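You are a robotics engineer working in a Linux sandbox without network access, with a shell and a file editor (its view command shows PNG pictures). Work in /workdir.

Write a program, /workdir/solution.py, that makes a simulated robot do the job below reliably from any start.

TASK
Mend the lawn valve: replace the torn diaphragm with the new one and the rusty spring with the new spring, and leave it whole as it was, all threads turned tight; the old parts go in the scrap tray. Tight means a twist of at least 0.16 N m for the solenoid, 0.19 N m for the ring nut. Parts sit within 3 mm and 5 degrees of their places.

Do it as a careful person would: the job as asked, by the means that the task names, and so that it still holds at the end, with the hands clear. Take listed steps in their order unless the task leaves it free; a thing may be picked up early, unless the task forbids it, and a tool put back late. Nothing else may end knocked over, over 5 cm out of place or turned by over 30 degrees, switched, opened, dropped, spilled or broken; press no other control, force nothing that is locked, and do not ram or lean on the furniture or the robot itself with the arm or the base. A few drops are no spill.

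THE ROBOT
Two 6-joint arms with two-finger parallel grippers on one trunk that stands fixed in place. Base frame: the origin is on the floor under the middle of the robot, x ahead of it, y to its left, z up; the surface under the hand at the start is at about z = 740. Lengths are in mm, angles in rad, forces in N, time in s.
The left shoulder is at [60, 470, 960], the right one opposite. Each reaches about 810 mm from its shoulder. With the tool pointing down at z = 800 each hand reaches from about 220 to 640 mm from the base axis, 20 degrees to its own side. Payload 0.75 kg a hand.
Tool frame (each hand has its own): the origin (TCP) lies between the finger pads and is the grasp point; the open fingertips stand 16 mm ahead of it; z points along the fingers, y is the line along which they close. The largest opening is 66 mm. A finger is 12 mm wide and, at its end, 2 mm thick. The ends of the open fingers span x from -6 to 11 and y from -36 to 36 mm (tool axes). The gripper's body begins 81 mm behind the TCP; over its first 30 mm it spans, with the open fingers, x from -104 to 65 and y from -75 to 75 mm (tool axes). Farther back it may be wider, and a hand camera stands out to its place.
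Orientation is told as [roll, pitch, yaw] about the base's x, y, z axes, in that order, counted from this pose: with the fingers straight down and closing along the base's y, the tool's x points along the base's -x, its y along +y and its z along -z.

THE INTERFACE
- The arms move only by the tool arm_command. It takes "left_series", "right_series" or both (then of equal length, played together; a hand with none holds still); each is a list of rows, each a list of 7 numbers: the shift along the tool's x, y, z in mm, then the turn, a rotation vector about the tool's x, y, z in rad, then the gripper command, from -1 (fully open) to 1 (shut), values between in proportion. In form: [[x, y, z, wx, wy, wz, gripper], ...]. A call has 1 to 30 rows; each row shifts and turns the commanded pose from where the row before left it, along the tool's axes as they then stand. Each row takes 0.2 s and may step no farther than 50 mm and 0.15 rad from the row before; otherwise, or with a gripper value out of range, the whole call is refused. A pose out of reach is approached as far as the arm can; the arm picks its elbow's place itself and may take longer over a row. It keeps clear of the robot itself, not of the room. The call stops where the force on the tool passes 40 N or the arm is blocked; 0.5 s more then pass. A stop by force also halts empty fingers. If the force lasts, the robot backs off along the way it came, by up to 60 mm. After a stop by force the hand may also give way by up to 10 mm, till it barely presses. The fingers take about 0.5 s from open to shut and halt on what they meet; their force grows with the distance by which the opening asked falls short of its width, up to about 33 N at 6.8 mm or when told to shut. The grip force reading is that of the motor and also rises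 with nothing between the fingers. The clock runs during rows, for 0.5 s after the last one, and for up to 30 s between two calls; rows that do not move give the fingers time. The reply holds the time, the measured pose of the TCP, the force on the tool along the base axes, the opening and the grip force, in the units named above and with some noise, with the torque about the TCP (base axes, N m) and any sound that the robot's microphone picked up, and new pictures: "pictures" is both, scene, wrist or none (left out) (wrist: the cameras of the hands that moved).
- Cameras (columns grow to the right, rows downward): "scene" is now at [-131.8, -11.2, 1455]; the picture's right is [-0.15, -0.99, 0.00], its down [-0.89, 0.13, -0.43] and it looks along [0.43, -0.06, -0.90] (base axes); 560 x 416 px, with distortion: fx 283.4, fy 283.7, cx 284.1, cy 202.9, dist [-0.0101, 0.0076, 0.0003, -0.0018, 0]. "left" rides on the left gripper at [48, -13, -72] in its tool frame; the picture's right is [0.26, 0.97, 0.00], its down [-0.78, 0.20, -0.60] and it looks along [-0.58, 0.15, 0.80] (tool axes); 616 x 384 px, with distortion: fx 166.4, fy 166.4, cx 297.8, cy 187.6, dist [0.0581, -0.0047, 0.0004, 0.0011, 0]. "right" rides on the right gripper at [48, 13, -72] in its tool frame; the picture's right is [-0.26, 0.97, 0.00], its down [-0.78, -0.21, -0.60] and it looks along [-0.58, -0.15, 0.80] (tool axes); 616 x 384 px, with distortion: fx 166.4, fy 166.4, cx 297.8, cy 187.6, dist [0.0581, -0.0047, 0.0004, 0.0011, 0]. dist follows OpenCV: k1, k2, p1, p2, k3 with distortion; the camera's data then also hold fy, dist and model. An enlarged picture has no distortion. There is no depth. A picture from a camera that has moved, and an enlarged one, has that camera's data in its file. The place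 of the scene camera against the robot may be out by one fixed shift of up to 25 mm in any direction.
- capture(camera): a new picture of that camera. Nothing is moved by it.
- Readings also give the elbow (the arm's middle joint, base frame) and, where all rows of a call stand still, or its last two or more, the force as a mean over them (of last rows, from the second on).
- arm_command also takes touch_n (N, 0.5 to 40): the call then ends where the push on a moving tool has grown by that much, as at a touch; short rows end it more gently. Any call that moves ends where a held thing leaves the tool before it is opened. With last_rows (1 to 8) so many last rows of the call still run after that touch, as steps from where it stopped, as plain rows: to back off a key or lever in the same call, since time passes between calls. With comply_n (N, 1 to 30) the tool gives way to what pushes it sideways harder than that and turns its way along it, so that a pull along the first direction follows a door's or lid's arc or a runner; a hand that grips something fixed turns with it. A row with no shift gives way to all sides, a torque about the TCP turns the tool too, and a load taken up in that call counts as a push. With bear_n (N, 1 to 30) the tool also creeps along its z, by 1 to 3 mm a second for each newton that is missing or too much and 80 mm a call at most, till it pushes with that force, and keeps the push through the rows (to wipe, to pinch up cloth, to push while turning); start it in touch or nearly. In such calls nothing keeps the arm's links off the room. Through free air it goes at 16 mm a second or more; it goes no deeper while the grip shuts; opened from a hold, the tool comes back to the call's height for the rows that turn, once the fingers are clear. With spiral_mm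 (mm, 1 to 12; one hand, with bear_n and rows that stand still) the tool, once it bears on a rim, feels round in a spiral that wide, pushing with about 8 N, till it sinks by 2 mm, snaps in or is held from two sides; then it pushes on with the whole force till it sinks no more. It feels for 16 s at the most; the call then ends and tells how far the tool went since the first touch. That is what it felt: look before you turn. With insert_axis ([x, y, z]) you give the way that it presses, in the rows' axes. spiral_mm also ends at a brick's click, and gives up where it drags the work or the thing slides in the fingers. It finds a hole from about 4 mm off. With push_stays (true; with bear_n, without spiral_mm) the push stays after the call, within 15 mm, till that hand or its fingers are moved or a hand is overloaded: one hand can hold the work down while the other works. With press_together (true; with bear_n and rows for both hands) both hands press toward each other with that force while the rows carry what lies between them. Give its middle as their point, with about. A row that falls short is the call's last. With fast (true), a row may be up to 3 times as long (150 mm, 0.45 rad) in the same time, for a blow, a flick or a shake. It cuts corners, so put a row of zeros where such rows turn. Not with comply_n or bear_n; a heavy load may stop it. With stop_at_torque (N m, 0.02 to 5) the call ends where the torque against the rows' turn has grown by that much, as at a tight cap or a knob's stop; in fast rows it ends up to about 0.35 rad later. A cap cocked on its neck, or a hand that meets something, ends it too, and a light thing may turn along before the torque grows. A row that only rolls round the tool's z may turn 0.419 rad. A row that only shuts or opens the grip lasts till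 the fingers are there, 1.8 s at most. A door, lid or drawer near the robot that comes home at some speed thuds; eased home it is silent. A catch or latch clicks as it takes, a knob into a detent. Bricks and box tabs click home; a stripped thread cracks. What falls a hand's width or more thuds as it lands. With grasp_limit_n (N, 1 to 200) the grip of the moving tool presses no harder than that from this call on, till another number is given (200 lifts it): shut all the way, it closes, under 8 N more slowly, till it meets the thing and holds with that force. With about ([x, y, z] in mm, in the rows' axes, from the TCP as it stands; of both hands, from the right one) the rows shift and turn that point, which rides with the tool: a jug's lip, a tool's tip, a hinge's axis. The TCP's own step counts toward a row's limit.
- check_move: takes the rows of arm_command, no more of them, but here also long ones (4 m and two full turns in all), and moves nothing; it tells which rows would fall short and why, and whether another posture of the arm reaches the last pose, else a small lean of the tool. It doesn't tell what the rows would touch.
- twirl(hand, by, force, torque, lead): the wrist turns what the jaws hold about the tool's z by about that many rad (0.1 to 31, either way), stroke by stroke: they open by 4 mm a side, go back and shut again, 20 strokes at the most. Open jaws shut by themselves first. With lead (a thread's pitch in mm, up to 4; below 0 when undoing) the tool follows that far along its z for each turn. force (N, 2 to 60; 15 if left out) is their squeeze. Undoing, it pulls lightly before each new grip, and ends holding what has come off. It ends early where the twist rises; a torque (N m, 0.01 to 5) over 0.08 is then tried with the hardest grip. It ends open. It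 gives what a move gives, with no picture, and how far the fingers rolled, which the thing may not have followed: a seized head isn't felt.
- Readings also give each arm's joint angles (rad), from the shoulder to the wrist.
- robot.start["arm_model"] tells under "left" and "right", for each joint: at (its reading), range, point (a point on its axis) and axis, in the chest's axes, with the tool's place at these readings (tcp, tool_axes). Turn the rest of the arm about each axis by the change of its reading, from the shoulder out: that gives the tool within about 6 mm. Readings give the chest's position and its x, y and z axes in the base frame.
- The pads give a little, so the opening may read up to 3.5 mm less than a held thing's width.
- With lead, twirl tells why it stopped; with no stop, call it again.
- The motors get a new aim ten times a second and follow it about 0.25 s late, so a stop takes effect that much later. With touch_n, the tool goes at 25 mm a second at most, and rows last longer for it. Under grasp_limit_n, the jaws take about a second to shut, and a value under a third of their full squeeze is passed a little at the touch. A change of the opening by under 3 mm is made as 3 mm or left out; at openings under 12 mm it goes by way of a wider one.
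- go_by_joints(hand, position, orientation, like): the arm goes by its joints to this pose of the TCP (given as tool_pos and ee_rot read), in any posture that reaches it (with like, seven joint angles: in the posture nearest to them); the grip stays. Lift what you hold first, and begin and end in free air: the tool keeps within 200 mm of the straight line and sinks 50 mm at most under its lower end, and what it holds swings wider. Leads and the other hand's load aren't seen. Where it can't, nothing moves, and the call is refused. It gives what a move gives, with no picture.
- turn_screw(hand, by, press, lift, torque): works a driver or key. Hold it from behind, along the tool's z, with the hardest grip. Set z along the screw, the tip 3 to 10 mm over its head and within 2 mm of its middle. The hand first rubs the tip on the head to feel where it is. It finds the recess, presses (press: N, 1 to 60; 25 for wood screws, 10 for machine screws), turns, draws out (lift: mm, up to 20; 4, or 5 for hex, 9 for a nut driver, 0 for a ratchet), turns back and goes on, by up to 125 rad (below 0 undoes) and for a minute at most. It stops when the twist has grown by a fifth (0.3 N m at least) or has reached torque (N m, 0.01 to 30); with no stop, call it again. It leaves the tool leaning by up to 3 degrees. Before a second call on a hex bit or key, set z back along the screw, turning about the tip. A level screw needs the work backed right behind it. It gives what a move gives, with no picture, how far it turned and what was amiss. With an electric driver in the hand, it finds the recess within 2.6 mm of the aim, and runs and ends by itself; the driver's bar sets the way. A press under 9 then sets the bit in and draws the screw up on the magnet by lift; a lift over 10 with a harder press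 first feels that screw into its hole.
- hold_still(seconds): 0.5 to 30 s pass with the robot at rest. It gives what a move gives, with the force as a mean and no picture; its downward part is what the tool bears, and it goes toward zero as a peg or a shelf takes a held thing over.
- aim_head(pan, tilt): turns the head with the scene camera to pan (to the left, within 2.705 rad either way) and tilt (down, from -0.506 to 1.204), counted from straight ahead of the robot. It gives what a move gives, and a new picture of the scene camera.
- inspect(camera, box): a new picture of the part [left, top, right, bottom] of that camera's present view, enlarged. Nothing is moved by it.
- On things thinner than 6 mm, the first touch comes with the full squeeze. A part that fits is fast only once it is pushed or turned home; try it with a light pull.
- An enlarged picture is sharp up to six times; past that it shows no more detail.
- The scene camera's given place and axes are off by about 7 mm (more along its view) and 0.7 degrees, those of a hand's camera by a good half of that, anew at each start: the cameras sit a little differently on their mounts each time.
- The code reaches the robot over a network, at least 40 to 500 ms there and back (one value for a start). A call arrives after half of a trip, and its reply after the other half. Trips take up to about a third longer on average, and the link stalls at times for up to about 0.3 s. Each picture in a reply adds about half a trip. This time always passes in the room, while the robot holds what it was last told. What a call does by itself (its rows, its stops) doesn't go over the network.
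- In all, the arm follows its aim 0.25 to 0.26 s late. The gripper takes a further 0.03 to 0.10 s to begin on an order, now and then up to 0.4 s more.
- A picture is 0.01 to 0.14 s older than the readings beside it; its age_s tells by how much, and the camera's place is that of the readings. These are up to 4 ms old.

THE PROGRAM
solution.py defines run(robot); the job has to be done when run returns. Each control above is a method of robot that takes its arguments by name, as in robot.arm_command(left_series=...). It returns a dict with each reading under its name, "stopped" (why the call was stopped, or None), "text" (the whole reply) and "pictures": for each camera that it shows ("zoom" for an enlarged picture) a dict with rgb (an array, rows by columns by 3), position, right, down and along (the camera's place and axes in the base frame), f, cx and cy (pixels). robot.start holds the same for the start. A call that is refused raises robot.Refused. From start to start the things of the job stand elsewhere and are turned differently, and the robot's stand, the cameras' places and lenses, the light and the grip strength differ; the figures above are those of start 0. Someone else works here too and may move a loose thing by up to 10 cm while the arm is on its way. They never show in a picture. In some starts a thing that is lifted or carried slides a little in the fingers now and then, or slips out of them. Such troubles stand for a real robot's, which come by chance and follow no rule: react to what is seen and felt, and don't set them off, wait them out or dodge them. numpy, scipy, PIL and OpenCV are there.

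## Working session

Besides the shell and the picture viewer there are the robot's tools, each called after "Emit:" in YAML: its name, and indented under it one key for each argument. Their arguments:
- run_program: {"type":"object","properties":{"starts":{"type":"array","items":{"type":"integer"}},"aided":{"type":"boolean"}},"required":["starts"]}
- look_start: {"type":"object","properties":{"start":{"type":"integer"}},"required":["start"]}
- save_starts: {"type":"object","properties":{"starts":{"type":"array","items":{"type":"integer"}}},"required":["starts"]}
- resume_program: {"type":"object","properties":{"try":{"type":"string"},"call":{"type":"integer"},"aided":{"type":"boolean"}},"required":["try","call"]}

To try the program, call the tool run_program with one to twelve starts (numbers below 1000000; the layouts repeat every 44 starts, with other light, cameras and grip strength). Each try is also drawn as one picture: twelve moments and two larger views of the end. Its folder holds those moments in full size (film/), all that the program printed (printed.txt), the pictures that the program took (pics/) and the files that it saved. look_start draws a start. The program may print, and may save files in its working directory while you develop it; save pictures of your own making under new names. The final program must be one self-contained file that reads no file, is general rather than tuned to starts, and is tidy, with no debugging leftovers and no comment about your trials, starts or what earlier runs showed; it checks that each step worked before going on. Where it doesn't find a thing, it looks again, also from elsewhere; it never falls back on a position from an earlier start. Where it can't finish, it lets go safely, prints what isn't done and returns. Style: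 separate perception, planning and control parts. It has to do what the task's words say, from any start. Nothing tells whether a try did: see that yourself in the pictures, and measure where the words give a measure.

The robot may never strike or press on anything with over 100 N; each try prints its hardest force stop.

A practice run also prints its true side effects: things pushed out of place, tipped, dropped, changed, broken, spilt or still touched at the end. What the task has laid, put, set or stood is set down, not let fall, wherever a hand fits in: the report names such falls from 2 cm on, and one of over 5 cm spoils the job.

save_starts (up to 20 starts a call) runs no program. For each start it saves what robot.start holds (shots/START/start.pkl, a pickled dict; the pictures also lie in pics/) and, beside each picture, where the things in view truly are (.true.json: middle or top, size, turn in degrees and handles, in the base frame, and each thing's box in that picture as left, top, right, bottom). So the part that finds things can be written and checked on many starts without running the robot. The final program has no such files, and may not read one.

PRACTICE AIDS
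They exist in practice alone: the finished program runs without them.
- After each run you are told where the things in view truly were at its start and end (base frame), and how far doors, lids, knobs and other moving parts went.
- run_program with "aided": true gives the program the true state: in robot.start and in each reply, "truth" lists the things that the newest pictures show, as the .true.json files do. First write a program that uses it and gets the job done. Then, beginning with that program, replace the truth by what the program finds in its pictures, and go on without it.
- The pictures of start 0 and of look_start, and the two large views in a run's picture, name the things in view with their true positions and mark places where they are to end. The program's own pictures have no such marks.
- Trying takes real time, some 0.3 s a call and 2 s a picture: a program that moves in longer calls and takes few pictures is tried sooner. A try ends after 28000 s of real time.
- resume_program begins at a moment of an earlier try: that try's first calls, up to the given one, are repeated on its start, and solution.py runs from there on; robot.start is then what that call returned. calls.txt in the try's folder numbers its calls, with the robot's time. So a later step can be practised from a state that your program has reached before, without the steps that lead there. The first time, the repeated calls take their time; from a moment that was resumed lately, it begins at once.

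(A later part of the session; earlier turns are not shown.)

```bash
cd /workdir
cp -r src dev/src_043; for s in 70 74 45 54 55 60 67 71 79 81 56 57; do echo "$s: $(grep -cE 'steps done' runs/043_start$s/log.txt) done; $(grep -E 'TROUBLE|MOVED|SOUND|seat_nut|nut down|REFUSED' runs/043_start$s/log.txt | cut -c1-118 | sed 's/  */ /g' | tr '\n' ';')"; done
```

```text
70: 4 done; [ 226 317] MOVED rusty spring [330.0, -429.0, 755.0] [332.0, -435.0, 755.0] last seen at 225;[ 226 317] MOVED scrap tray [344.0, -393.0, 754.0] [346.0, -399.0, 754.0] last seen at 225;[ 546 761] nut down, undone -0.14;
74: 4 done; [ 599 940] nut down, undone -0.19;
45: 4 done; [ 84 106] MOVED lawn valve body [454.0, 41.0, 775.0] [449.0, 46.0, 775.0] last seen at 83;[ 84 106] MOVED valve bonnet [454.0, 41.0, 823.0] [450.0, 46.0, 823.0] last seen at 83;[ 86 108] MOVED lawn valve body [447.0, 48.0, 775.0] [442.0, 53.0, 775.0] last seen at 85;[ 86 108] MOVED valve bonnet [447.0, 48.0, 823.0] [443.0, 53.0, 823.0] last seen at 85;[ 189 255] MOVED green plug [922.0, 463.0, 755.0] [958.0, 463.0, 755.0] last seen at 189;[ 190 257] MOVED green plug [958.0, 463.0, 755.0] [922.0, 463.0, 755.0] last seen at 189;[ 190 257] MOVED green plug [922.0, 463.0, 755.0] [958.0, 463.0, 755.0] last seen at 190;[ 191 258] MOVED green plug [958.0, 463.0, 755.0] [922.0, 463.0, 755.0] last seen at 190;[ 191 258] MOVED green plug [922.0, 463.0, 755.0] [958.0, 463.0, 755.0] last seen at 191;[ 192 259] MOVED green plug [958.0, 463.0, 755.0] [922.0, 463.0, 755.0] last seen at 191;[ 192 259] MOVED green plug [922.0, 463.0, 755.0] [958.0, 463.0, 755.0] last seen at 192;[ 193 260] MOVED green plug [958.0, 463.0, 755.0] [922.0, 463.0, 755.0] last seen at 192;[ 193 260] MOVED green plug [922.0, 463.0, 755.0] [958.0, 463.0, 755.0] last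 seen at 193;[ 194 262] MOVED green plug [958.0, 463.0, 755.0] [922.0, 463.0, 755.0] last seen at 193;[ 194 262] MOVED green plug [922.0, 463.0, 755.0] [958.0, 463.0, 755.0] last seen at 194;[ 195 262] MOVED green plug [958.0, 463.0, 755.0] [922.0, 463.0, 755.0] last seen at 194;[ 195 262] MOVED green plug [922.0, 463.0, 755.0] [958.0, 463.0, 755.0] last seen at 195;[ 196 264] MOVED green plug [958.0, 463.0, 755.0] [922.0, 463.0, 755.0] last seen at 195;[ 196 264] MOVED green plug [922.0, 463.0, 755.0] [958.0, 463.0, 755.0] last seen at 196;[ 197 265] MOVED green plug [958.0, 463.0, 755.0] [922.0, 463.0, 755.0] last seen at 196;[ 197 265] MOVED green plug [922.0, 463.0, 755.0] [958.0, 463.0, 755.0] last seen at 197;[ 198 266] MOVED green plug [958.0, 463.0, 755.0] [922.0, 463.0, 755.0] last seen at 197;[ 198 266] MOVED green plug [922.0, 463.0, 755.0] [958.0, 463.0, 755.0] last seen at 198;[ 199 267] MOVED green plug [958.0, 463.0, 755.0] [922.0, 463.0, 755.0] last seen at 198;[ 199 267] MOVED green plug [922.0, 463.0, 755.0] [958.0, 463.0, 755.0] last seen at 199;[ 200 268] MOVED green plug [958.0, 463.0, 755.0] [922.0, 463.0, 755.0] last seen at 199;[ 200 268] MOVED green plug [922.0, 463.0, 755.0] [958.0, 463.0, 755.0] last seen at 200;[ 201 269] MOVED green plug [958.0, 463.0, 755.0] [922.0, 463.0, 755.0] last seen at 200;[ 201 269] MOVED green plug [922.0, 463.0, 755.0] [958.0, 463.0, 755.0] last seen at 201;[ 202 270] MOVED green plug [958.0, 463.0, 755.0] [922.0, 463.0, 755.0] last seen at 201;[ 202 270] MOVED green plug [922.0, 463.0, 755.0] [958.0, 463.0, 755.0] last seen at 202;[ 203 272] MOVED green plug [958.0, 463.0, 755.0] [922.0, 463.0, 755.0] last seen at 202;[ 203 272] MOVED green plug [922.0, 463.0, 755.0] [958.0, 463.0, 755.0] last seen at 203;[ 204 273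] MOVED green plug [958.0, 463.0, 755.0] [922.0, 463.0, 755.0] last seen at 203;[ 204 273] MOVED green plug [922.0, 463.0, 755.0] [958.0, 463.0, 755.0] last seen at 204;[ 205 275] MOVED green plug [958.0, 463.0, 755.0] [922.0, 463.0, 755.0] last seen at 204;[ 205 275] MOVED green plug [922.0, 463.0, 755.0] [958.0, 463.0, 755.0] last seen at 205;[ 453 597] MOVED green plug [958.0, 463.0, 755.0] [922.0, 463.0, 755.0] last seen at 205;[ 455 601] MOVED green plug [922.0, 463.0, 755.0] [958.0, 463.0, 755.0] last seen at 455;[ 456 601] MOVED green plug [958.0, 463.0, 755.0] [922.0, 463.0, 755.0] last seen at 455;[ 456 601] MOVED green plug [922.0, 463.0, 755.0] [958.0, 463.0, 755.0] last seen at 456;[ 457 603] MOVED green plug [958.0, 463.0, 755.0] [922.0, 463.0, 755.0] last seen at 456;[ 457 603] MOVED green plug [922.0, 463.0, 755.0] [958.0, 463.0, 755.0] last seen at 457;[ 458 603] MOVED green plug [958.0, 463.0, 755.0] [922.0, 463.0, 755.0] last seen at 457;[ 458 603] MOVED green plug [922.0, 463.0, 755.0] [958.0, 463.0, 755.0] last seen at 458;[ 459 605] MOVED green plug [958.0, 463.0, 755.0] [922.0, 463.0, 755.0] last seen at 458;[ 459 605] MOVED green plug [922.0, 463.0, 755.0] [958.0, 463.0, 755.0] last seen at 459;[ 460 607] MOVED green plug [958.0, 463.0, 755.0] [922.0, 463.0, 755.0] last seen at 459;[ 578 770] nut down, undone -0.49;
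54: 4 done; [ 299 337] MOVED new diaphragm [285.0, -16.0, 750.0] [257.0, 57.0, 750.0] last seen at 298;[ 536 561] TROUBLE in settle the right hand did not get within [-1.3 -0.9 -8.3] mm of its place;[ 619 635] TROUBLE in settle the right hand did not get within [-0.7 -1.5 2.1] mm of its place;[ 725 761] nut down, undone -0.13;
55: 4 done; [ 567 759] nut down, undone -0.44;
60: 4 done; [ 66 75] MOVED valve bonnet [454.0, 42.0, 823.0] [450.0, 47.0, 823.0] last seen at 65;[ 286 336] MOVED torn diaphragm [297.0, 39.0, 750.0] [297.0, 94.0, 750.0] last seen at 285;[ 287 336] MOVED torn diaphragm [297.0, 94.0, 750.0] [297.0, 126.0, 750.0] last seen at 286;[ 587 674] nut down, undone -0.12;
67: 4 done; [ 643 671] nut down, undone -0.15;
71: 4 done; [ 330 348] MOVED new diaphragm [266.0, 62.0, 750.0] [242.0, -24.0, 750.0] last seen at 329;[ 436 463] TROUBLE in set_down something is in the way of the new spring;[ 451 477] TROUBLE in set_down something is in the way of the new spring;[ 657 714] nut down, undone -0.18;
79: 4 done; [ 534 746] nut down, undone -0.21;
81: 4 done; [ 63 86] MOVED lawn valve body [446.0, 25.0, 775.0] [442.0, 30.0, 775.0] last seen at 62;[ 552 744] nut down, undone -0.13;
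56: 4 done; [ 283 355] MOVED torn diaphragm [293.0, 39.0, 750.0] [211.0, 30.0, 750.0] last seen at 282;[ 308 385] MOVED torn diaphragm [211.0, 30.0, 750.0] [220.0, 28.0, 776.0] last seen at 307;[ 558 685] nut down, undone -0.18;
57: 4 done; [ 533 585] nut down, undone -0.16;
```

```bash
cd /workdir && wc -l src/*.py && cat build.sh && ls runs | tail -30
```

```text
  118 src/a_geometry.py
  270 src/b_fit.py
  170 src/c_shapes.py
  197 src/d_find.py
  400 src/e_control.py
  191 src/f_plan.py
  654 src/g_job.py
 2000 total
#!/bin/bash
cd /workdir; cat src/*.py dev/dbg.py "$@" > solution.py; python3 -m py_compile solution.py
036_start29
037_start29
038_start29
039_start0
039_start2
039_start26
039_start29
039_start3
039_start30
039_start39
039_start4
039_start43
039_start5
039_start6
039_start9
040_start5
041_start5
042_start3
043_start45
043_start54
043_start55
043_start56
043_start57
043_start60
043_start67
043_start70
043_start71
043_start74
043_start79
043_start81
```

```bash
cd /workdir && cat src/g_job.py
```

```text
# ======================================================================== control: the job

NOMINAL_BENCH = 740.0
TRAVEL_HEIGHT = 190.0
ON_AXIS = PAD * [0, 0, 1]
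# The twist to be read at the wrist (N m): well over what is asked, since the reading includes the joint's friction.
NUT_TORQUE = 0.6
SOLENOID_TORQUE = 0.4


class Job:
    def __init__(self, robot):
        self.link = Link(robot)
        self.head = Head(self.link)
        self.hands = [Hand(self.link, side) for side in ('left', 'right')]
        self.out = list(self.hands)       # the hands that are over the bench
        self.bench = self.worker = None

    @property
    def level(self):
        return self.bench.level if self.bench else NOMINAL_BENCH

    def other(self, hand):
        return self.hands[hand is self.hands[0]]

    def holder(self):
        return next((hand for hand in self.hands if hand.hold), None)

    # ---- getting about

    def rise(self, hand):
        here = hand.pose()
        if here.p[2] < self.level + TRAVEL_HEIGHT - 15:
            hand.move(Pose(at_height(here.p, self.level + TRAVEL_HEIGHT), here.R))

    def go_home(self, hand):
        if hand in self.out:
            self.rise(hand)
            hand.move(hand.down(np.array([300, hand.shoulder[1], self.level + 260])), step=42)
            self.out.remove(hand)

    def travel(self, hand, tool, height=TRAVEL_HEIGHT):
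        """Go over everything on the bench to above a pose."""
        self.go_home(self.other(hand))
        self.out = [hand]
        self.rise(hand)
        hand.move(Pose(at_height(tool.p, self.level + height), tool.R), step=30 if hand.hold else 42)

    def travel_toward(self, hand, place, height):
        """Go as near to above a place as the hand gets pointing down."""
        distance = np.clip(apart(place, hand.shoulder), 230, 555)
        self.travel(hand, hand.down(hand.shoulder + distance * heading(hand.bearing(place))), height)

    # ---- looking for things

    def look_round(self, hand, place):
        self.travel_toward(hand, place, 230)
        for angle in (0, 2.1, -2.1):
            hand.roll_to(angle)
            yield hand, [hand.look()]

    def lookouts(self, near=None):
        """Cameras, each with its pictures, from one viewpoint after another: near a place, from the head, then all over."""
        if near is not None:
            hand = min(self.hands, key=lambda h: apart(near, h.shoulder) - 100 * (h in self.out))
            yield from self.look_round(hand, near)
        for hand in self.hands:
            self.go_home(hand)
        self.head.aim(0, 0.95)
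        yield self.head, [self.head.look(corners([390, y, self.level], [240, 200, 0])) for y in (20, 400, -360)]
        for hand, side in zip(self.hands, (1, -1)):
            for x, y in ((250, 300), (270, 80), (450, 250), (330, 500)):
                yield from self.look_round(hand, np.array([x, y * side, 0]))

    def locate(self, part):
        """Make sure that it is known where a part is."""
        bench, near = self.bench, self.bench.hints.get(part)
        if part in bench.places or part in bench.inside or self.holder():
            return
        if near is not None and apart(near, bench.valve.p) < 90 and self.find_in_valve(part):
            return
        for eye, views in self.lookouts(near):
            for place in [p for p in patches(views, part, self.level) if not bench.is_taken(p, part)][:3 * len(views)]:
                if self.find_at(eye, part, Pose(place)):
                    return
        raise Lost(f'the {part.name} is nowhere to be seen')

    def find_at(self, eye, part, guess):
        view = eye.look(corners(middle_of(part, guess), part.radius + 22))
        found = fit_part([view], part, guess, 18)
        pose = grounded(view, part, found.pose, self.level)
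        if is_convincing(view, part, found) and not self.bench.is_taken(middle_of(part, pose), part):
            self.bench.places[part] = pose
        return part in self.bench.places

    def find_in_valve(self, part):
        """Look into the valve from two sides for a part that sits in its seat or lies awry on the valve."""
        hand = self.worker
        hand.opening = part.opening
        if hand not in self.out or apart(hand.pose().p, self.bench.valve.p) > 15:
            self.over_valve(part)
        hand.move(hover(self.at_valve(part, part.seat + 5), part), step=15)
        self.recheck_valve()
        seat = self.bench.in_valve(part.seat)
        views = self.two_looks(hand, part, seat, -np.copysign(1.6, hand.aim[5]))
        found = fit_in_valve(views, part, seat)
        if found.share < 0.5 or not has_look(views[0], part, found.pose, True):
            return False
        if is_seated(part, found.pose, seat):
            self.bench.inside.append(part)
        else:
            self.bench.places[part] = found.pose
        return True

    def find_tray(self):
        for _, views in self.lookouts(self.bench.tray and self.bench.tray.p):
            for view in views:
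                for tray in oblongs(view, red, TRAY, self.level):
                    if view.sees(tray.at(corners(0, TRAY * [1, 1, 0]))).mean() > 0.7:
                        self.bench.tray = tray
                        return
        raise Trouble('the scrap tray is nowhere to be seen')

    def find_valve(self):
        for eye, views in self.lookouts(self.bench.valve.p):
            for guess in [guess for view in views for guess in oblongs(view, grey, PLATE, self.level)[:2]]:
                if apart(guess.p, self.bench.valve.p) < 220:
                    found = fit_plate(eye.look(guess.at(corners(0, PLATE + 20))), guess, 20)
                    if found.share > 0.6:
                        self.bench.valve = found.pose
                        return
        raise Trouble('the valve is nowhere to be seen')

    # ---- getting its bearings

    def whole_valve_from(self, eye, guesses):
        for guess in guesses:
            found = fit_whole_valve(eye.look(guess.at(corners(UP * 30, PLATE + [35, 35, 25]))), guess)
            if found.share > 0.65 and found.pose.tilt < 0.2:
                return found.pose
        return None

    def valve_in_scene(self):
        for pan, tilt in ((0, 0.95), (0, 0.7), (0.4, 0.95), (-0.4, 0.95)):
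            valve = self.whole_valve_from(self.head, oblongs(self.head.aim(pan, tilt), grey, PLATE, self.level)[:3])
            if valve:
                return valve
        raise Trouble('the valve is nowhere to be seen')

    def introduce(self, hand, guess):
        """Let a hand find its camera's mount from its fingers, and its tilt from the valve. Returns the valve as it sees it."""
        self.travel_toward(hand, guess.p, 230)
        calibrated = False
        for angle in (0, 0.8, -0.8, 1.6, -1.6):
            hand.roll_to(angle)
            calibrated = calibrated or hand.calibrate()
            valve = calibrated and (self.whole_valve_from(hand, [guess])
                                    or self.whole_valve_from(hand, oblongs(hand.look(), grey, PLATE, self.level)[:2]))
            if valve:
                seen = hand.pose().inverse() @ valve
                hand.level_by(valve.axis)
                return upright(hand.pose() @ seen)
        raise Trouble(f'the {hand.side} hand cannot make out ' + ('the valve' if calibrated else 'its fingers'))

    def get_bearings(self):
        for hand in self.hands:
            self.go_home(hand)
        in_scene = guess = self.valve_in_scene()
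        self.bench = None
        for hand in sorted(self.hands, key=lambda h: apart(h.shoulder, in_scene.p)):
            valve = self.introduce(hand, upright(guess))
            self.bench = self.bench or Bench(valve)
            guess = self.bench.valve
            hand.shift = hand.shift + guess.p - valve.p
            for angle in (0, 2.1, -2.1):
                hand.roll_to(angle)
                self.bench.note_bare(hand.look())
        self.head.shift = self.head.shift + guess.p - in_scene.p
        left, right = (apart(hand.shoulder, guess.p) for hand in self.hands)
        self.worker = self.hands[bool(left > UPRIGHT_REACH and right < left)]
        return True

    def sight_worker(self):
        """Refine the working hand's tilt and camera from two pictures of the valve taken half a turn apart."""
        hand, bench = self.worker, self.bench
        self.over_valve(BONNET)
        hand.move(self.at_valve(BONNET, VALVE_HEIGHT + 24 - BONNET.pinch, ON_AXIS))
        angle = np.clip(hand.aim[5] % np.pi, 0.45, 2.7)
        views = []
        for roll in sorted((angle, angle - np.pi), key=lambda a: abs(a - hand.aim[5])):
            hand.roll_to(roll)
            views.append(hand.look(bench.valve.at(np.vstack([corners(0, PLATE + 8), UP * (VALVE_HEIGHT + 25)]))))
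        plates = [fit_freely(view, plate_shape, bench.valve) for view in views]
        if min(plate.share for plate in plates) < 0.6:
            raise Trouble('the valve is not where it was')
        seen = views[0].tool.inverse() @ Pose((plates[0].pose.p + plates[1].pose.p) / 2, plates[0].pose.R)
        hand.level_by(plates[0].pose.axis + plates[1].pose.axis)
        views = [hand.place_view(view) for view in views]
        cap = fit(views, cap_shape, upright(views[0].tool @ seen), (4, 2, 0.8), 10, 1e-4)
        places = [fit_plate(view, cap.pose, 4).pose.p for view in views]
        middle = np.mean(places, 0)
        if cap.share < 0.6 or apart(middle, cap.pose.p) > 4:
            raise Trouble('the solenoid is not where it belongs')
        hand.sight_in(np.mean([view.tool.local(p) for view, p in zip(views, places)], 0),
                      np.mean([view.tool.local(middle) for view in views], 0))
        bench.valve = Pose(middle, cap.pose.R)

    def draw_near(self):
        """Slide the valve a little toward the working arm where that would have to stretch for it."""
        hand = self.worker
        self.sight_worker()
        short = -hand.spare_reach(self.at_valve(NUT, NUT.seat, ON_AXIS))
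        if short > -5:
            self.grip_to_turn(NUT, 0.0)
            before = hand.pose().at(ON_AXIS)
            hand.draw(-heading(hand.bearing(before)) * min(short + 20, 36), ON_AXIS)
            self.bench.valve = self.bench.valve.shifted((hand.pose().at(ON_AXIS) - before) * [1, 1, 0])
            hand.grip(OPEN)
            self.sight_worker()
        return True

    def take_stock(self):
        self.find_tray()
        for part in SPARES:
            self.locate(part)
        return True

    # ---- at the valve

    def at_valve(self, part, height, pad=PAD):
        """The working hand's pose with the part, held or to be gripped, upright at this height on the valve's axis."""
        hand, valve = self.worker, self.bench.in_valve(height)
        if hand.hold:
            return Pose(valve.p, valve.R @ turn(UP * across_pipe(hand, valve))) @ hand.hold.pose.inverse()
        return gripping(part, valve, across_pipe(hand, valve), pad=pad)

    def see_valve(self, reach=5):
        """Look at the valve's plate from where the working hand is; tells whether it is still about there."""
        hand = self.worker
        view = hand.look(self.bench.valve.at(corners(0, PLATE + reach + 4)))
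        if hand.hold:
            view.blockers += hulls_of(hand.hold.part, view.tool @ hand.hold.pose)
        found = fit_plate(view, self.bench.valve, reach)
        if found.share > 0.6:
            self.bench.valve = found.pose
        return found.share > 0.6

    def recheck_valve(self):
        if not self.see_valve():
            raise Trouble('the valve is not where it was')

    def over_valve(self, part):
        for _ in range(3):
            self.travel(self.worker, self.at_valve(part, 0))
            if self.see_valve(10):
                return
            self.find_valve()
        raise Trouble('the valve cannot be made out from above')

    def close_in(self, part, angle=None):
        """Bring the open fingers round a part that sits in the valve; one that is to be turned, with the wrist at an angle.

        The empty hand only turns above the part, where the fingers cannot catch on its ribs."""
        hand, pad, clear = self.worker, PAD if angle is None else ON_AXIS, part.height - part.pinch + 9
        if hand.opening == 0:
            hand.grip(part.opening)
            hand.move(hand.pose().shifted(UP * (clear + 11)), step=15)
            hand.roll_to(hand.joints_for(self.at_valve(part, part.seat, pad))[5])
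        else:
            hand.opening = part.opening
            self.over_valve(part)
            hand.move(self.at_valve(part, part.seat + clear + 11, pad))
        self.recheck_valve()
        tool = self.at_valve(part, part.seat, pad)
        if angle is not None:
            tool = tool @ rolled(hand.joints_for(tool)[5] - angle)
            hand.roll_to(angle)
        hand.settle(tool.shifted(UP * clear), 1.0, 2.5, pad)
        hand.settle(tool, 0.9, 1.7, pad)

    def squeeze(self, hand, part, force=None):
        if abs(hand.grip(0, force or part.force) - part.width) > 3.5:
            width = hand.width
            hand.grip(part.opening)
            raise Trouble(f'the fingers closed to {width:.0f} mm, not on the {part.name}')

    def take_out(self, part):
        hand, bench = self.worker, self.bench
        self.close_in(part)
        bench.forget(part, bench.valve.p)
        self.squeeze(hand, part)
        self.note_hold(hand, part, bench.in_valve(part.seat))
        here = hand.pose()
        for rise in np.arange(10, part.entry - part.seat + 20, 10):
            hand.move(here.shifted(UP * rise), step=12)
            if hand.pose().p[2] - here.p[2] < rise - 14:
                hand.move(here, step=12)
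                self.let_go(hand)
                bench.forget(part, bench.valve.p)
                bench.undone -= 4 * (part is BONNET)
                raise Trouble(f'the {part.name} does not come out')
        self.rise(hand)
        self.check_hold(hand)

    def grip_to_turn(self, part, angle):
        self.close_in(part, angle)
        self.squeeze(self.worker, part)

    def turn_nut(self, action, *arguments, **options):
        """Let the hand that grips the nut do a turning action, and count how far it turns."""
        before = self.worker.joints()[5]
        result = action(*arguments, **options)
        self.bench.undone += self.worker.joints()[5] - before
        return result

    def unscrew_nut(self):
        hand, bench = self.worker, self.bench
        while bench.undone < NUT_THREAD + 1.5:
            self.grip_to_turn(bench.nut, -hand.ROLL_END)
            if not self.turn_nut(hand.roll, -2 * hand.ROLL_END, may_stop=True, stop_at_torque=0.8):
                raise Trouble('the ring nut sticks')
        hand.grip(OPEN)
        self.rise(hand)

    def insert(self, part):
        """Let the held part down into the valve; where it will not go, it is set aside to be gripped anew."""
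        hand = self.worker
        for offset in (0, 1.3, -1.3):
            self.over_valve(part)
            self.check_hold(hand)
            if not is_straight(hand.hold):
                return
            hand.move(self.at_valve(part, part.entry + 16), step=20)
            self.recheck_valve()
            foot, aside = hand.hold.pose.p, offset * heading(hand.pose().yaw)
            hand.settle(self.at_valve(part, part.entry + 4).shifted(aside), 0.6, 2.0, foot)
            if hand.lower(self.at_valve(part, part.seat - 1).shifted(aside), foot, steer=7) < 5:
                self.let_go(hand)
                self.bench.forget(part, self.bench.valve.p)
                return
            hand.move(self.at_valve(part, part.entry + 10), step=8)
        self.put_aside(hand, hand)
        raise Trouble(f'the {part.name} does not go in')

    # ---- picking up and setting down

    def note_hold(self, hand, part, pose):
        """The fingers have closed on a part that had this pose, and so have centred and straightened it between them."""
        local = hand.pose().inverse() @ pose
        axis, pinch = unit(local.axis * [1, 0, 1]), local.at(UP * part.pinch) * [1, 0, 1]
        if axis[2] > 0 and part in SPRINGS:
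            axis, pinch = -axis, local.at(UP * (part.height - part.pinch)) * [1, 0, 1]
        self.bench.forget(part, pose.p)
        hand.hold = Hold(part, Pose(pinch - axis * part.pinch, np.column_stack([np.cross([0, 1, 0], axis), [0, 1, 0], axis])))

    def check_hold(self, hand):
        part, held = hand.hold
        view = hand.look((hand.pose() @ held).at(corners(UP * part.height / 2, [part.radius + 5] * 2 + [part.height / 2 + 5])))
        found = fit_held(view, part, held, hand.width)
        if found.share > 0.5:
            hand.hold = Hold(part, found.pose)

    def two_looks(self, hand, part, pose, roll):
        box = corners(middle_of(part, pose), [part.radius + 14] * 2 + [part.height / 2 + 5])
        views = [hand.look(box)]
        if roll:
            hand.roll(-roll)
            views.append(hand.look(box))
        return views

    def best_grasp(self, hand, part, options):
        self.go_home(self.other(hand))
        for _, tool in options[:12]:
            if hand.can_take(Pose(at_height(tool.p, self.level + TRAVEL_HEIGHT), tool.R), hover(tool, part), tool):
                return tool
        return None

    def side_look(self, hand, part, tool):
        """A roll from which the hand, over a grasp, gets a second view of the part."""
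        above, room = hover(tool, part), Room(self.bench, part)
        for roll in (1.6, -1.6, 0.9, -0.9):
            aside = above @ rolled(roll)
            if (abs(hand.joints_for(above)[5] - roll) < hand.ROLL_END
                    and np.isfinite(room.crowding(aside))
                    and not DECK.hides((aside @ hand.mount).p, corners(tool.at(PAD), 0.6 * part.radius)).any()
                    and hand.can_take(above, aside)):
                return roll
        return 0

    def pick(self, part, liked):
        """Pick up a loose part, with the liked hand unless the other holds it much better.

        Where the part turns out to lie otherwise than was thought, only its place is put right."""
        bench, pose = self.bench, self.bench.places[part]
        options = {hand: grasps(hand, bench, part, pose) for hand in self.hands}
        able = sorted((hand for hand in self.hands if options[hand]),
                      key=lambda hand: options[hand][0][0] + (hand is not liked) * (1.2 if liked is self.worker else 9))
        hand, tool = next(((h, t) for h in able for t in [self.best_grasp(h, part, options[h])] if t), (None, None))
        bench.forget(part, pose.p)
        if not tool:
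            raise Trouble(f'neither hand can get at the {part.name}')
        hand.opening = part.opening
        if hand not in self.out or apart(hand.pose().p, hover(tool, part).p) > 40:
            self.travel(hand, hover(tool, part))
        roll = self.side_look(hand, part, tool)
        hand.move(hover(tool, part) @ rolled(roll), step=20)
        views = self.two_looks(hand, part, pose, roll)
        in_valve = apart(middle_of(part, pose), bench.valve.p) < 15
        found = fit_in_valve(views, part, pose) if in_valve else fit_part(views, part, pose, 16)
        if found.share < 0.5 or not has_look(views[0], part, found.pose, in_valve):
            bench.mistaken.append((part, pose.p))
            return
        shift = middle_of(part, found.pose) - middle_of(part, pose)
        axis = found.pose.axis * (np.sign(found.pose.axis @ pose.axis) if part in SPRINGS else 1)
        if norm(shift) > 6 or angle_between(axis, pose.axis) > 0.12:
            bench.places[part] = found.pose
            return
        tool = Pose(middle_of(part, found.pose), swing(pose.axis, axis)) @ tool.shifted(-middle_of(part, pose))
        hand.settle(tool.shifted(-tool.axis * (part.height - part.pinch + 9)), 1.5, 2.5)
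        hand.settle(tool, 0.8, 1.3)
        self.squeeze(hand, part)
        self.note_hold(hand, part, found.pose)
        hand.move(lifted(hand.pose(), part), step=12)
        self.rise(hand)
        self.check_hold(hand)

    def take(self, part, liked):
        if part in self.bench.inside:
            self.take_out(part)
        else:
            self.pick(part, liked)

    def let_go(self, hand):
        part, held = hand.hold
        self.bench.places[part], hand.hold = hand.pose() @ held, None
        hand.grip(part.opening)
        hand.move(hand.pose().shifted(UP * (part.height - part.pinch + 12)), step=12)

    def release_for(self, hand, place):
        self.go_home(self.other(hand))
        for tool in releases(hand, self.bench, place)[:4]:
            if hand.can_take(Pose(at_height(tool.p, self.level + TRAVEL_HEIGHT), tool.R), tool):
                return tool
        return None

    def set_down(self, hand, places, doubt):
        """Stand the held part at the first of the places that the hand gets at.

        It feels for the ground up to doubt mm under where that should be."""
        part = hand.hold.part
        self.rise(hand)
        place, tool = next(((p, t) for p in places for t in [self.release_for(hand, p)] if t), (None, None))
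        if not tool:
            raise Trouble(f'there is no place in reach for the {part.name}')
        self.bench.spoilt.append(place)
        stood = upright(tool @ hand.hold.pose)
        self.travel(hand, tool)
        hand.move(tool.shifted(UP * 35))
        self.check_hold(hand)
        tool, foot = stood @ hand.hold.pose.inverse(), hand.hold.pose.p
        hand.settle(tool.shifted(UP * 11), 3, 2.5, foot)
        if all(hand.lower(tool.shifted(-UP * doubt), foot) > doubt + leeway for leeway in (5, 10)):
            raise Trouble(f'something is in the way of the {part.name}')
        self.let_go(hand)
        self.bench.places[part] = Pose(at_height(self.bench.places[part].p, place[2]))
        self.bench.spoilt.pop()

    def put_aside(self, hand, fetcher):
        self.set_down(hand, free_places(self.bench, hand.hold.part, hand, fetcher, self.other(hand))[:8], 9)

    def put_in_tray(self, hand):
        part = hand.hold.part
        self.find_tray()
        self.set_down(hand, tray_places(self.bench, hand), 3)
        self.look_again(hand, part)

    def look_again(self, hand, part):
        """See whether a part and the tray are where they are thought to be."""
        pose = self.bench.places[part]
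        self.find_tray()
        self.bench.forget(part, pose.p)
        if hand in self.out:
            self.find_at(hand, part, pose)

    # ---- the steps: each does the next thing that is needed, and tells whether it is complete

    def open_valve(self):
        self.locate(BONNET)
        place = self.bench.places.get(BONNET)
        if place and apart(place.p, self.bench.valve.p) > 75:
            return True
        if self.holder():
            self.put_aside(self.holder(), self.worker)
        elif BONNET in self.bench.inside and self.bench.undone < NUT_THREAD + 1.5:
            self.unscrew_nut()
        else:
            self.take(BONNET, self.worker)
        return False

    def scrap(self, part):
        self.locate(part)
        place, hand = self.bench.places.get(part), self.holder()
        if place and self.bench.in_tray(middle_of(part, place), 0.8 * part.radius):
            return True
        nearest = min(self.hands, key=lambda h: apart(h.shoulder, self.bench.tray.p))
        if not hand:
            self.take(part, nearest)
        elif hand is nearest:
            self.put_in_tray(hand)
        else:
            self.put_aside(hand, nearest)
        return False

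    def put_in(self, part):
        self.locate(part)
        hand = self.holder()
        if part in self.bench.inside:
            self.bench.undone = NUT_THREAD
            return True
        if not hand:
            self.take(part, self.worker)
        elif hand is self.worker and is_straight(hand.hold):
            self.insert(part)
        else:
            self.put_aside(hand, self.worker)
        return False

    def screw_down_nut(self):
        hand, bench, tight = self.worker, self.bench, False
        while not tight and bench.undone > -9:
            self.grip_to_turn(bench.nut, hand.ROLL_END)
            hand.move(hand.pose().shifted(-UP * 3), step=10)
            easy = min(bench.undone - 1.2, hand.aim[5] + hand.ROLL_END)
            free = easy <= 0 or self.turn_nut(hand.roll, easy, 0.3, may_stop=True, stop_at_torque=0.25)
            if not free or hand.aim[5] > 0.1 - hand.ROLL_END:
                tight = self.turn_nut(hand.screw_home, NUT_TORQUE, 0.025)
        hand.grip(OPEN)
        self.rise(hand)
        if not tight:
            bench.undone = NUT_THREAD
            raise Trouble('the ring nut does not take its thread')
        if bench.undone > 3:
            self.unscrew_nut()
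            bench.undone = NUT_THREAD
            raise Trouble('the ring nut binds before it is down')
        return True

    def seat_nut_anew(self):
        hand = self.worker
        self.grip_to_turn(NUT, 0.0)
        self.turn_nut(hand.roll, -2.0, may_stop=True, stop_at_torque=1.0)
        hand.grip(OPEN)
        self.rise(hand)
        self.screw_down_nut()

    def tighten_solenoid(self):
        """The solenoid takes a twist only while the nut clamps the bonnet, which otherwise turns along with it."""
        hand = self.worker
        for start, end in ((1.0, 0.75), (1.0, 0.75), (hand.ROLL_END, -hand.ROLL_END)):
            self.grip_to_turn(BONNET, start)
            tight = hand.screw_home(SOLENOID_TORQUE, 0.007, end)
            hand.grip(BONNET.opening)
            self.rise(hand)
            if tight:
                return True
            self.seat_nut_anew()
        raise Trouble('the solenoid does not get tight')

    def check_valve(self):
        self.bench.forget(BONNET, self.bench.valve.p)
        self.find_in_valve(BONNET)
        if BONNET not in self.bench.inside:
            raise Trouble('the bonnet is not seen to sit right')
        return True

    def clear_hands(self):
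        for hand in self.hands:
            self.go_home(hand)
        return True

    def steps(self):
        return [
            ('find the valve', self.get_bearings),
            ('find the spares and the scrap tray', self.take_stock),
            ('bring the valve within easy reach', self.draw_near),
            ('take off the ring nut and the bonnet', self.open_valve),
            ('scrap the rusty spring', self.scrap, OLD_SPRING),
            ('scrap the torn diaphragm', self.scrap, OLD_DIAPHRAGM),
            ('put in the new diaphragm', self.put_in, NEW_DIAPHRAGM),
            ('put in the new spring', self.put_in, NEW_SPRING),
            ('put the bonnet back', self.put_in, BONNET),
            ('screw the ring nut tight', self.screw_down_nut),
            ('turn the solenoid tight', self.tighten_solenoid),
            ('check the closed valve', self.check_valve),
            ('take the hands away', self.clear_hands),
        ]

    # ---- when things go wrong

    def back_off(self):
        for hand in list(self.out):
            if not hand.hold and hand.opening == 0:
                hand.grip(min(hand.width + 16, OPEN))
            self.rise(hand)
            hand.rebase()

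    def see_through(self, step, *arguments):
        """Repeat a step till it is complete, backing off after each trouble."""
        troubles, shaken = [], False
        for _ in range(24):
            try:
                if shaken:
                    self.back_off()
                shaken = False
                if step(*arguments):
                    return
            except (Trouble, self.link.robot.Refused) as trouble:
                if isinstance(trouble, Slip):
                    self.bench.forget(trouble.part, trouble.place)
                troubles, shaken = troubles + [trouble], True
                if len(troubles) > 4 or sum(isinstance(t, Lost) for t in troubles) > 1:
                    raise
                print(f'Trying again: {trouble}.')
        raise Trouble('it does not come to an end')

    def give_up(self):
        """Set down what is held, where there is room for it, and take the hands away."""
        for action in (self.back_off, self.empty_hands, self.empty_hands, self.back_off, self.clear_hands):
            with suppress(Trouble, self.link.robot.Refused):
                action()

    def empty_hands(self):
        if self.holder():
            self.put_aside(self.holder(), self.holder())

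    def do_all(self):
        """Work through the steps; returns those that are not done. A lost old part does not hold up the mending."""
        steps, not_done = self.steps(), []
        for number, (name, step, *arguments) in enumerate(steps):
            try:
                self.see_through(step, *arguments)
            except (Trouble, self.link.robot.Refused) as trouble:
                not_done.append(f'{name} ({trouble})')
                if not (isinstance(trouble, Lost) and step == self.scrap):
                    self.give_up()
                    return not_done + [later for later, *_ in steps[number + 1:-1]]
        return not_done


def run(robot):
    not_done = Job(robot).do_all()
    print('Not done: ' + '; '.join(not_done) + '.' if not_done else 'The valve is mended and the old parts are in the scrap tray.')
```

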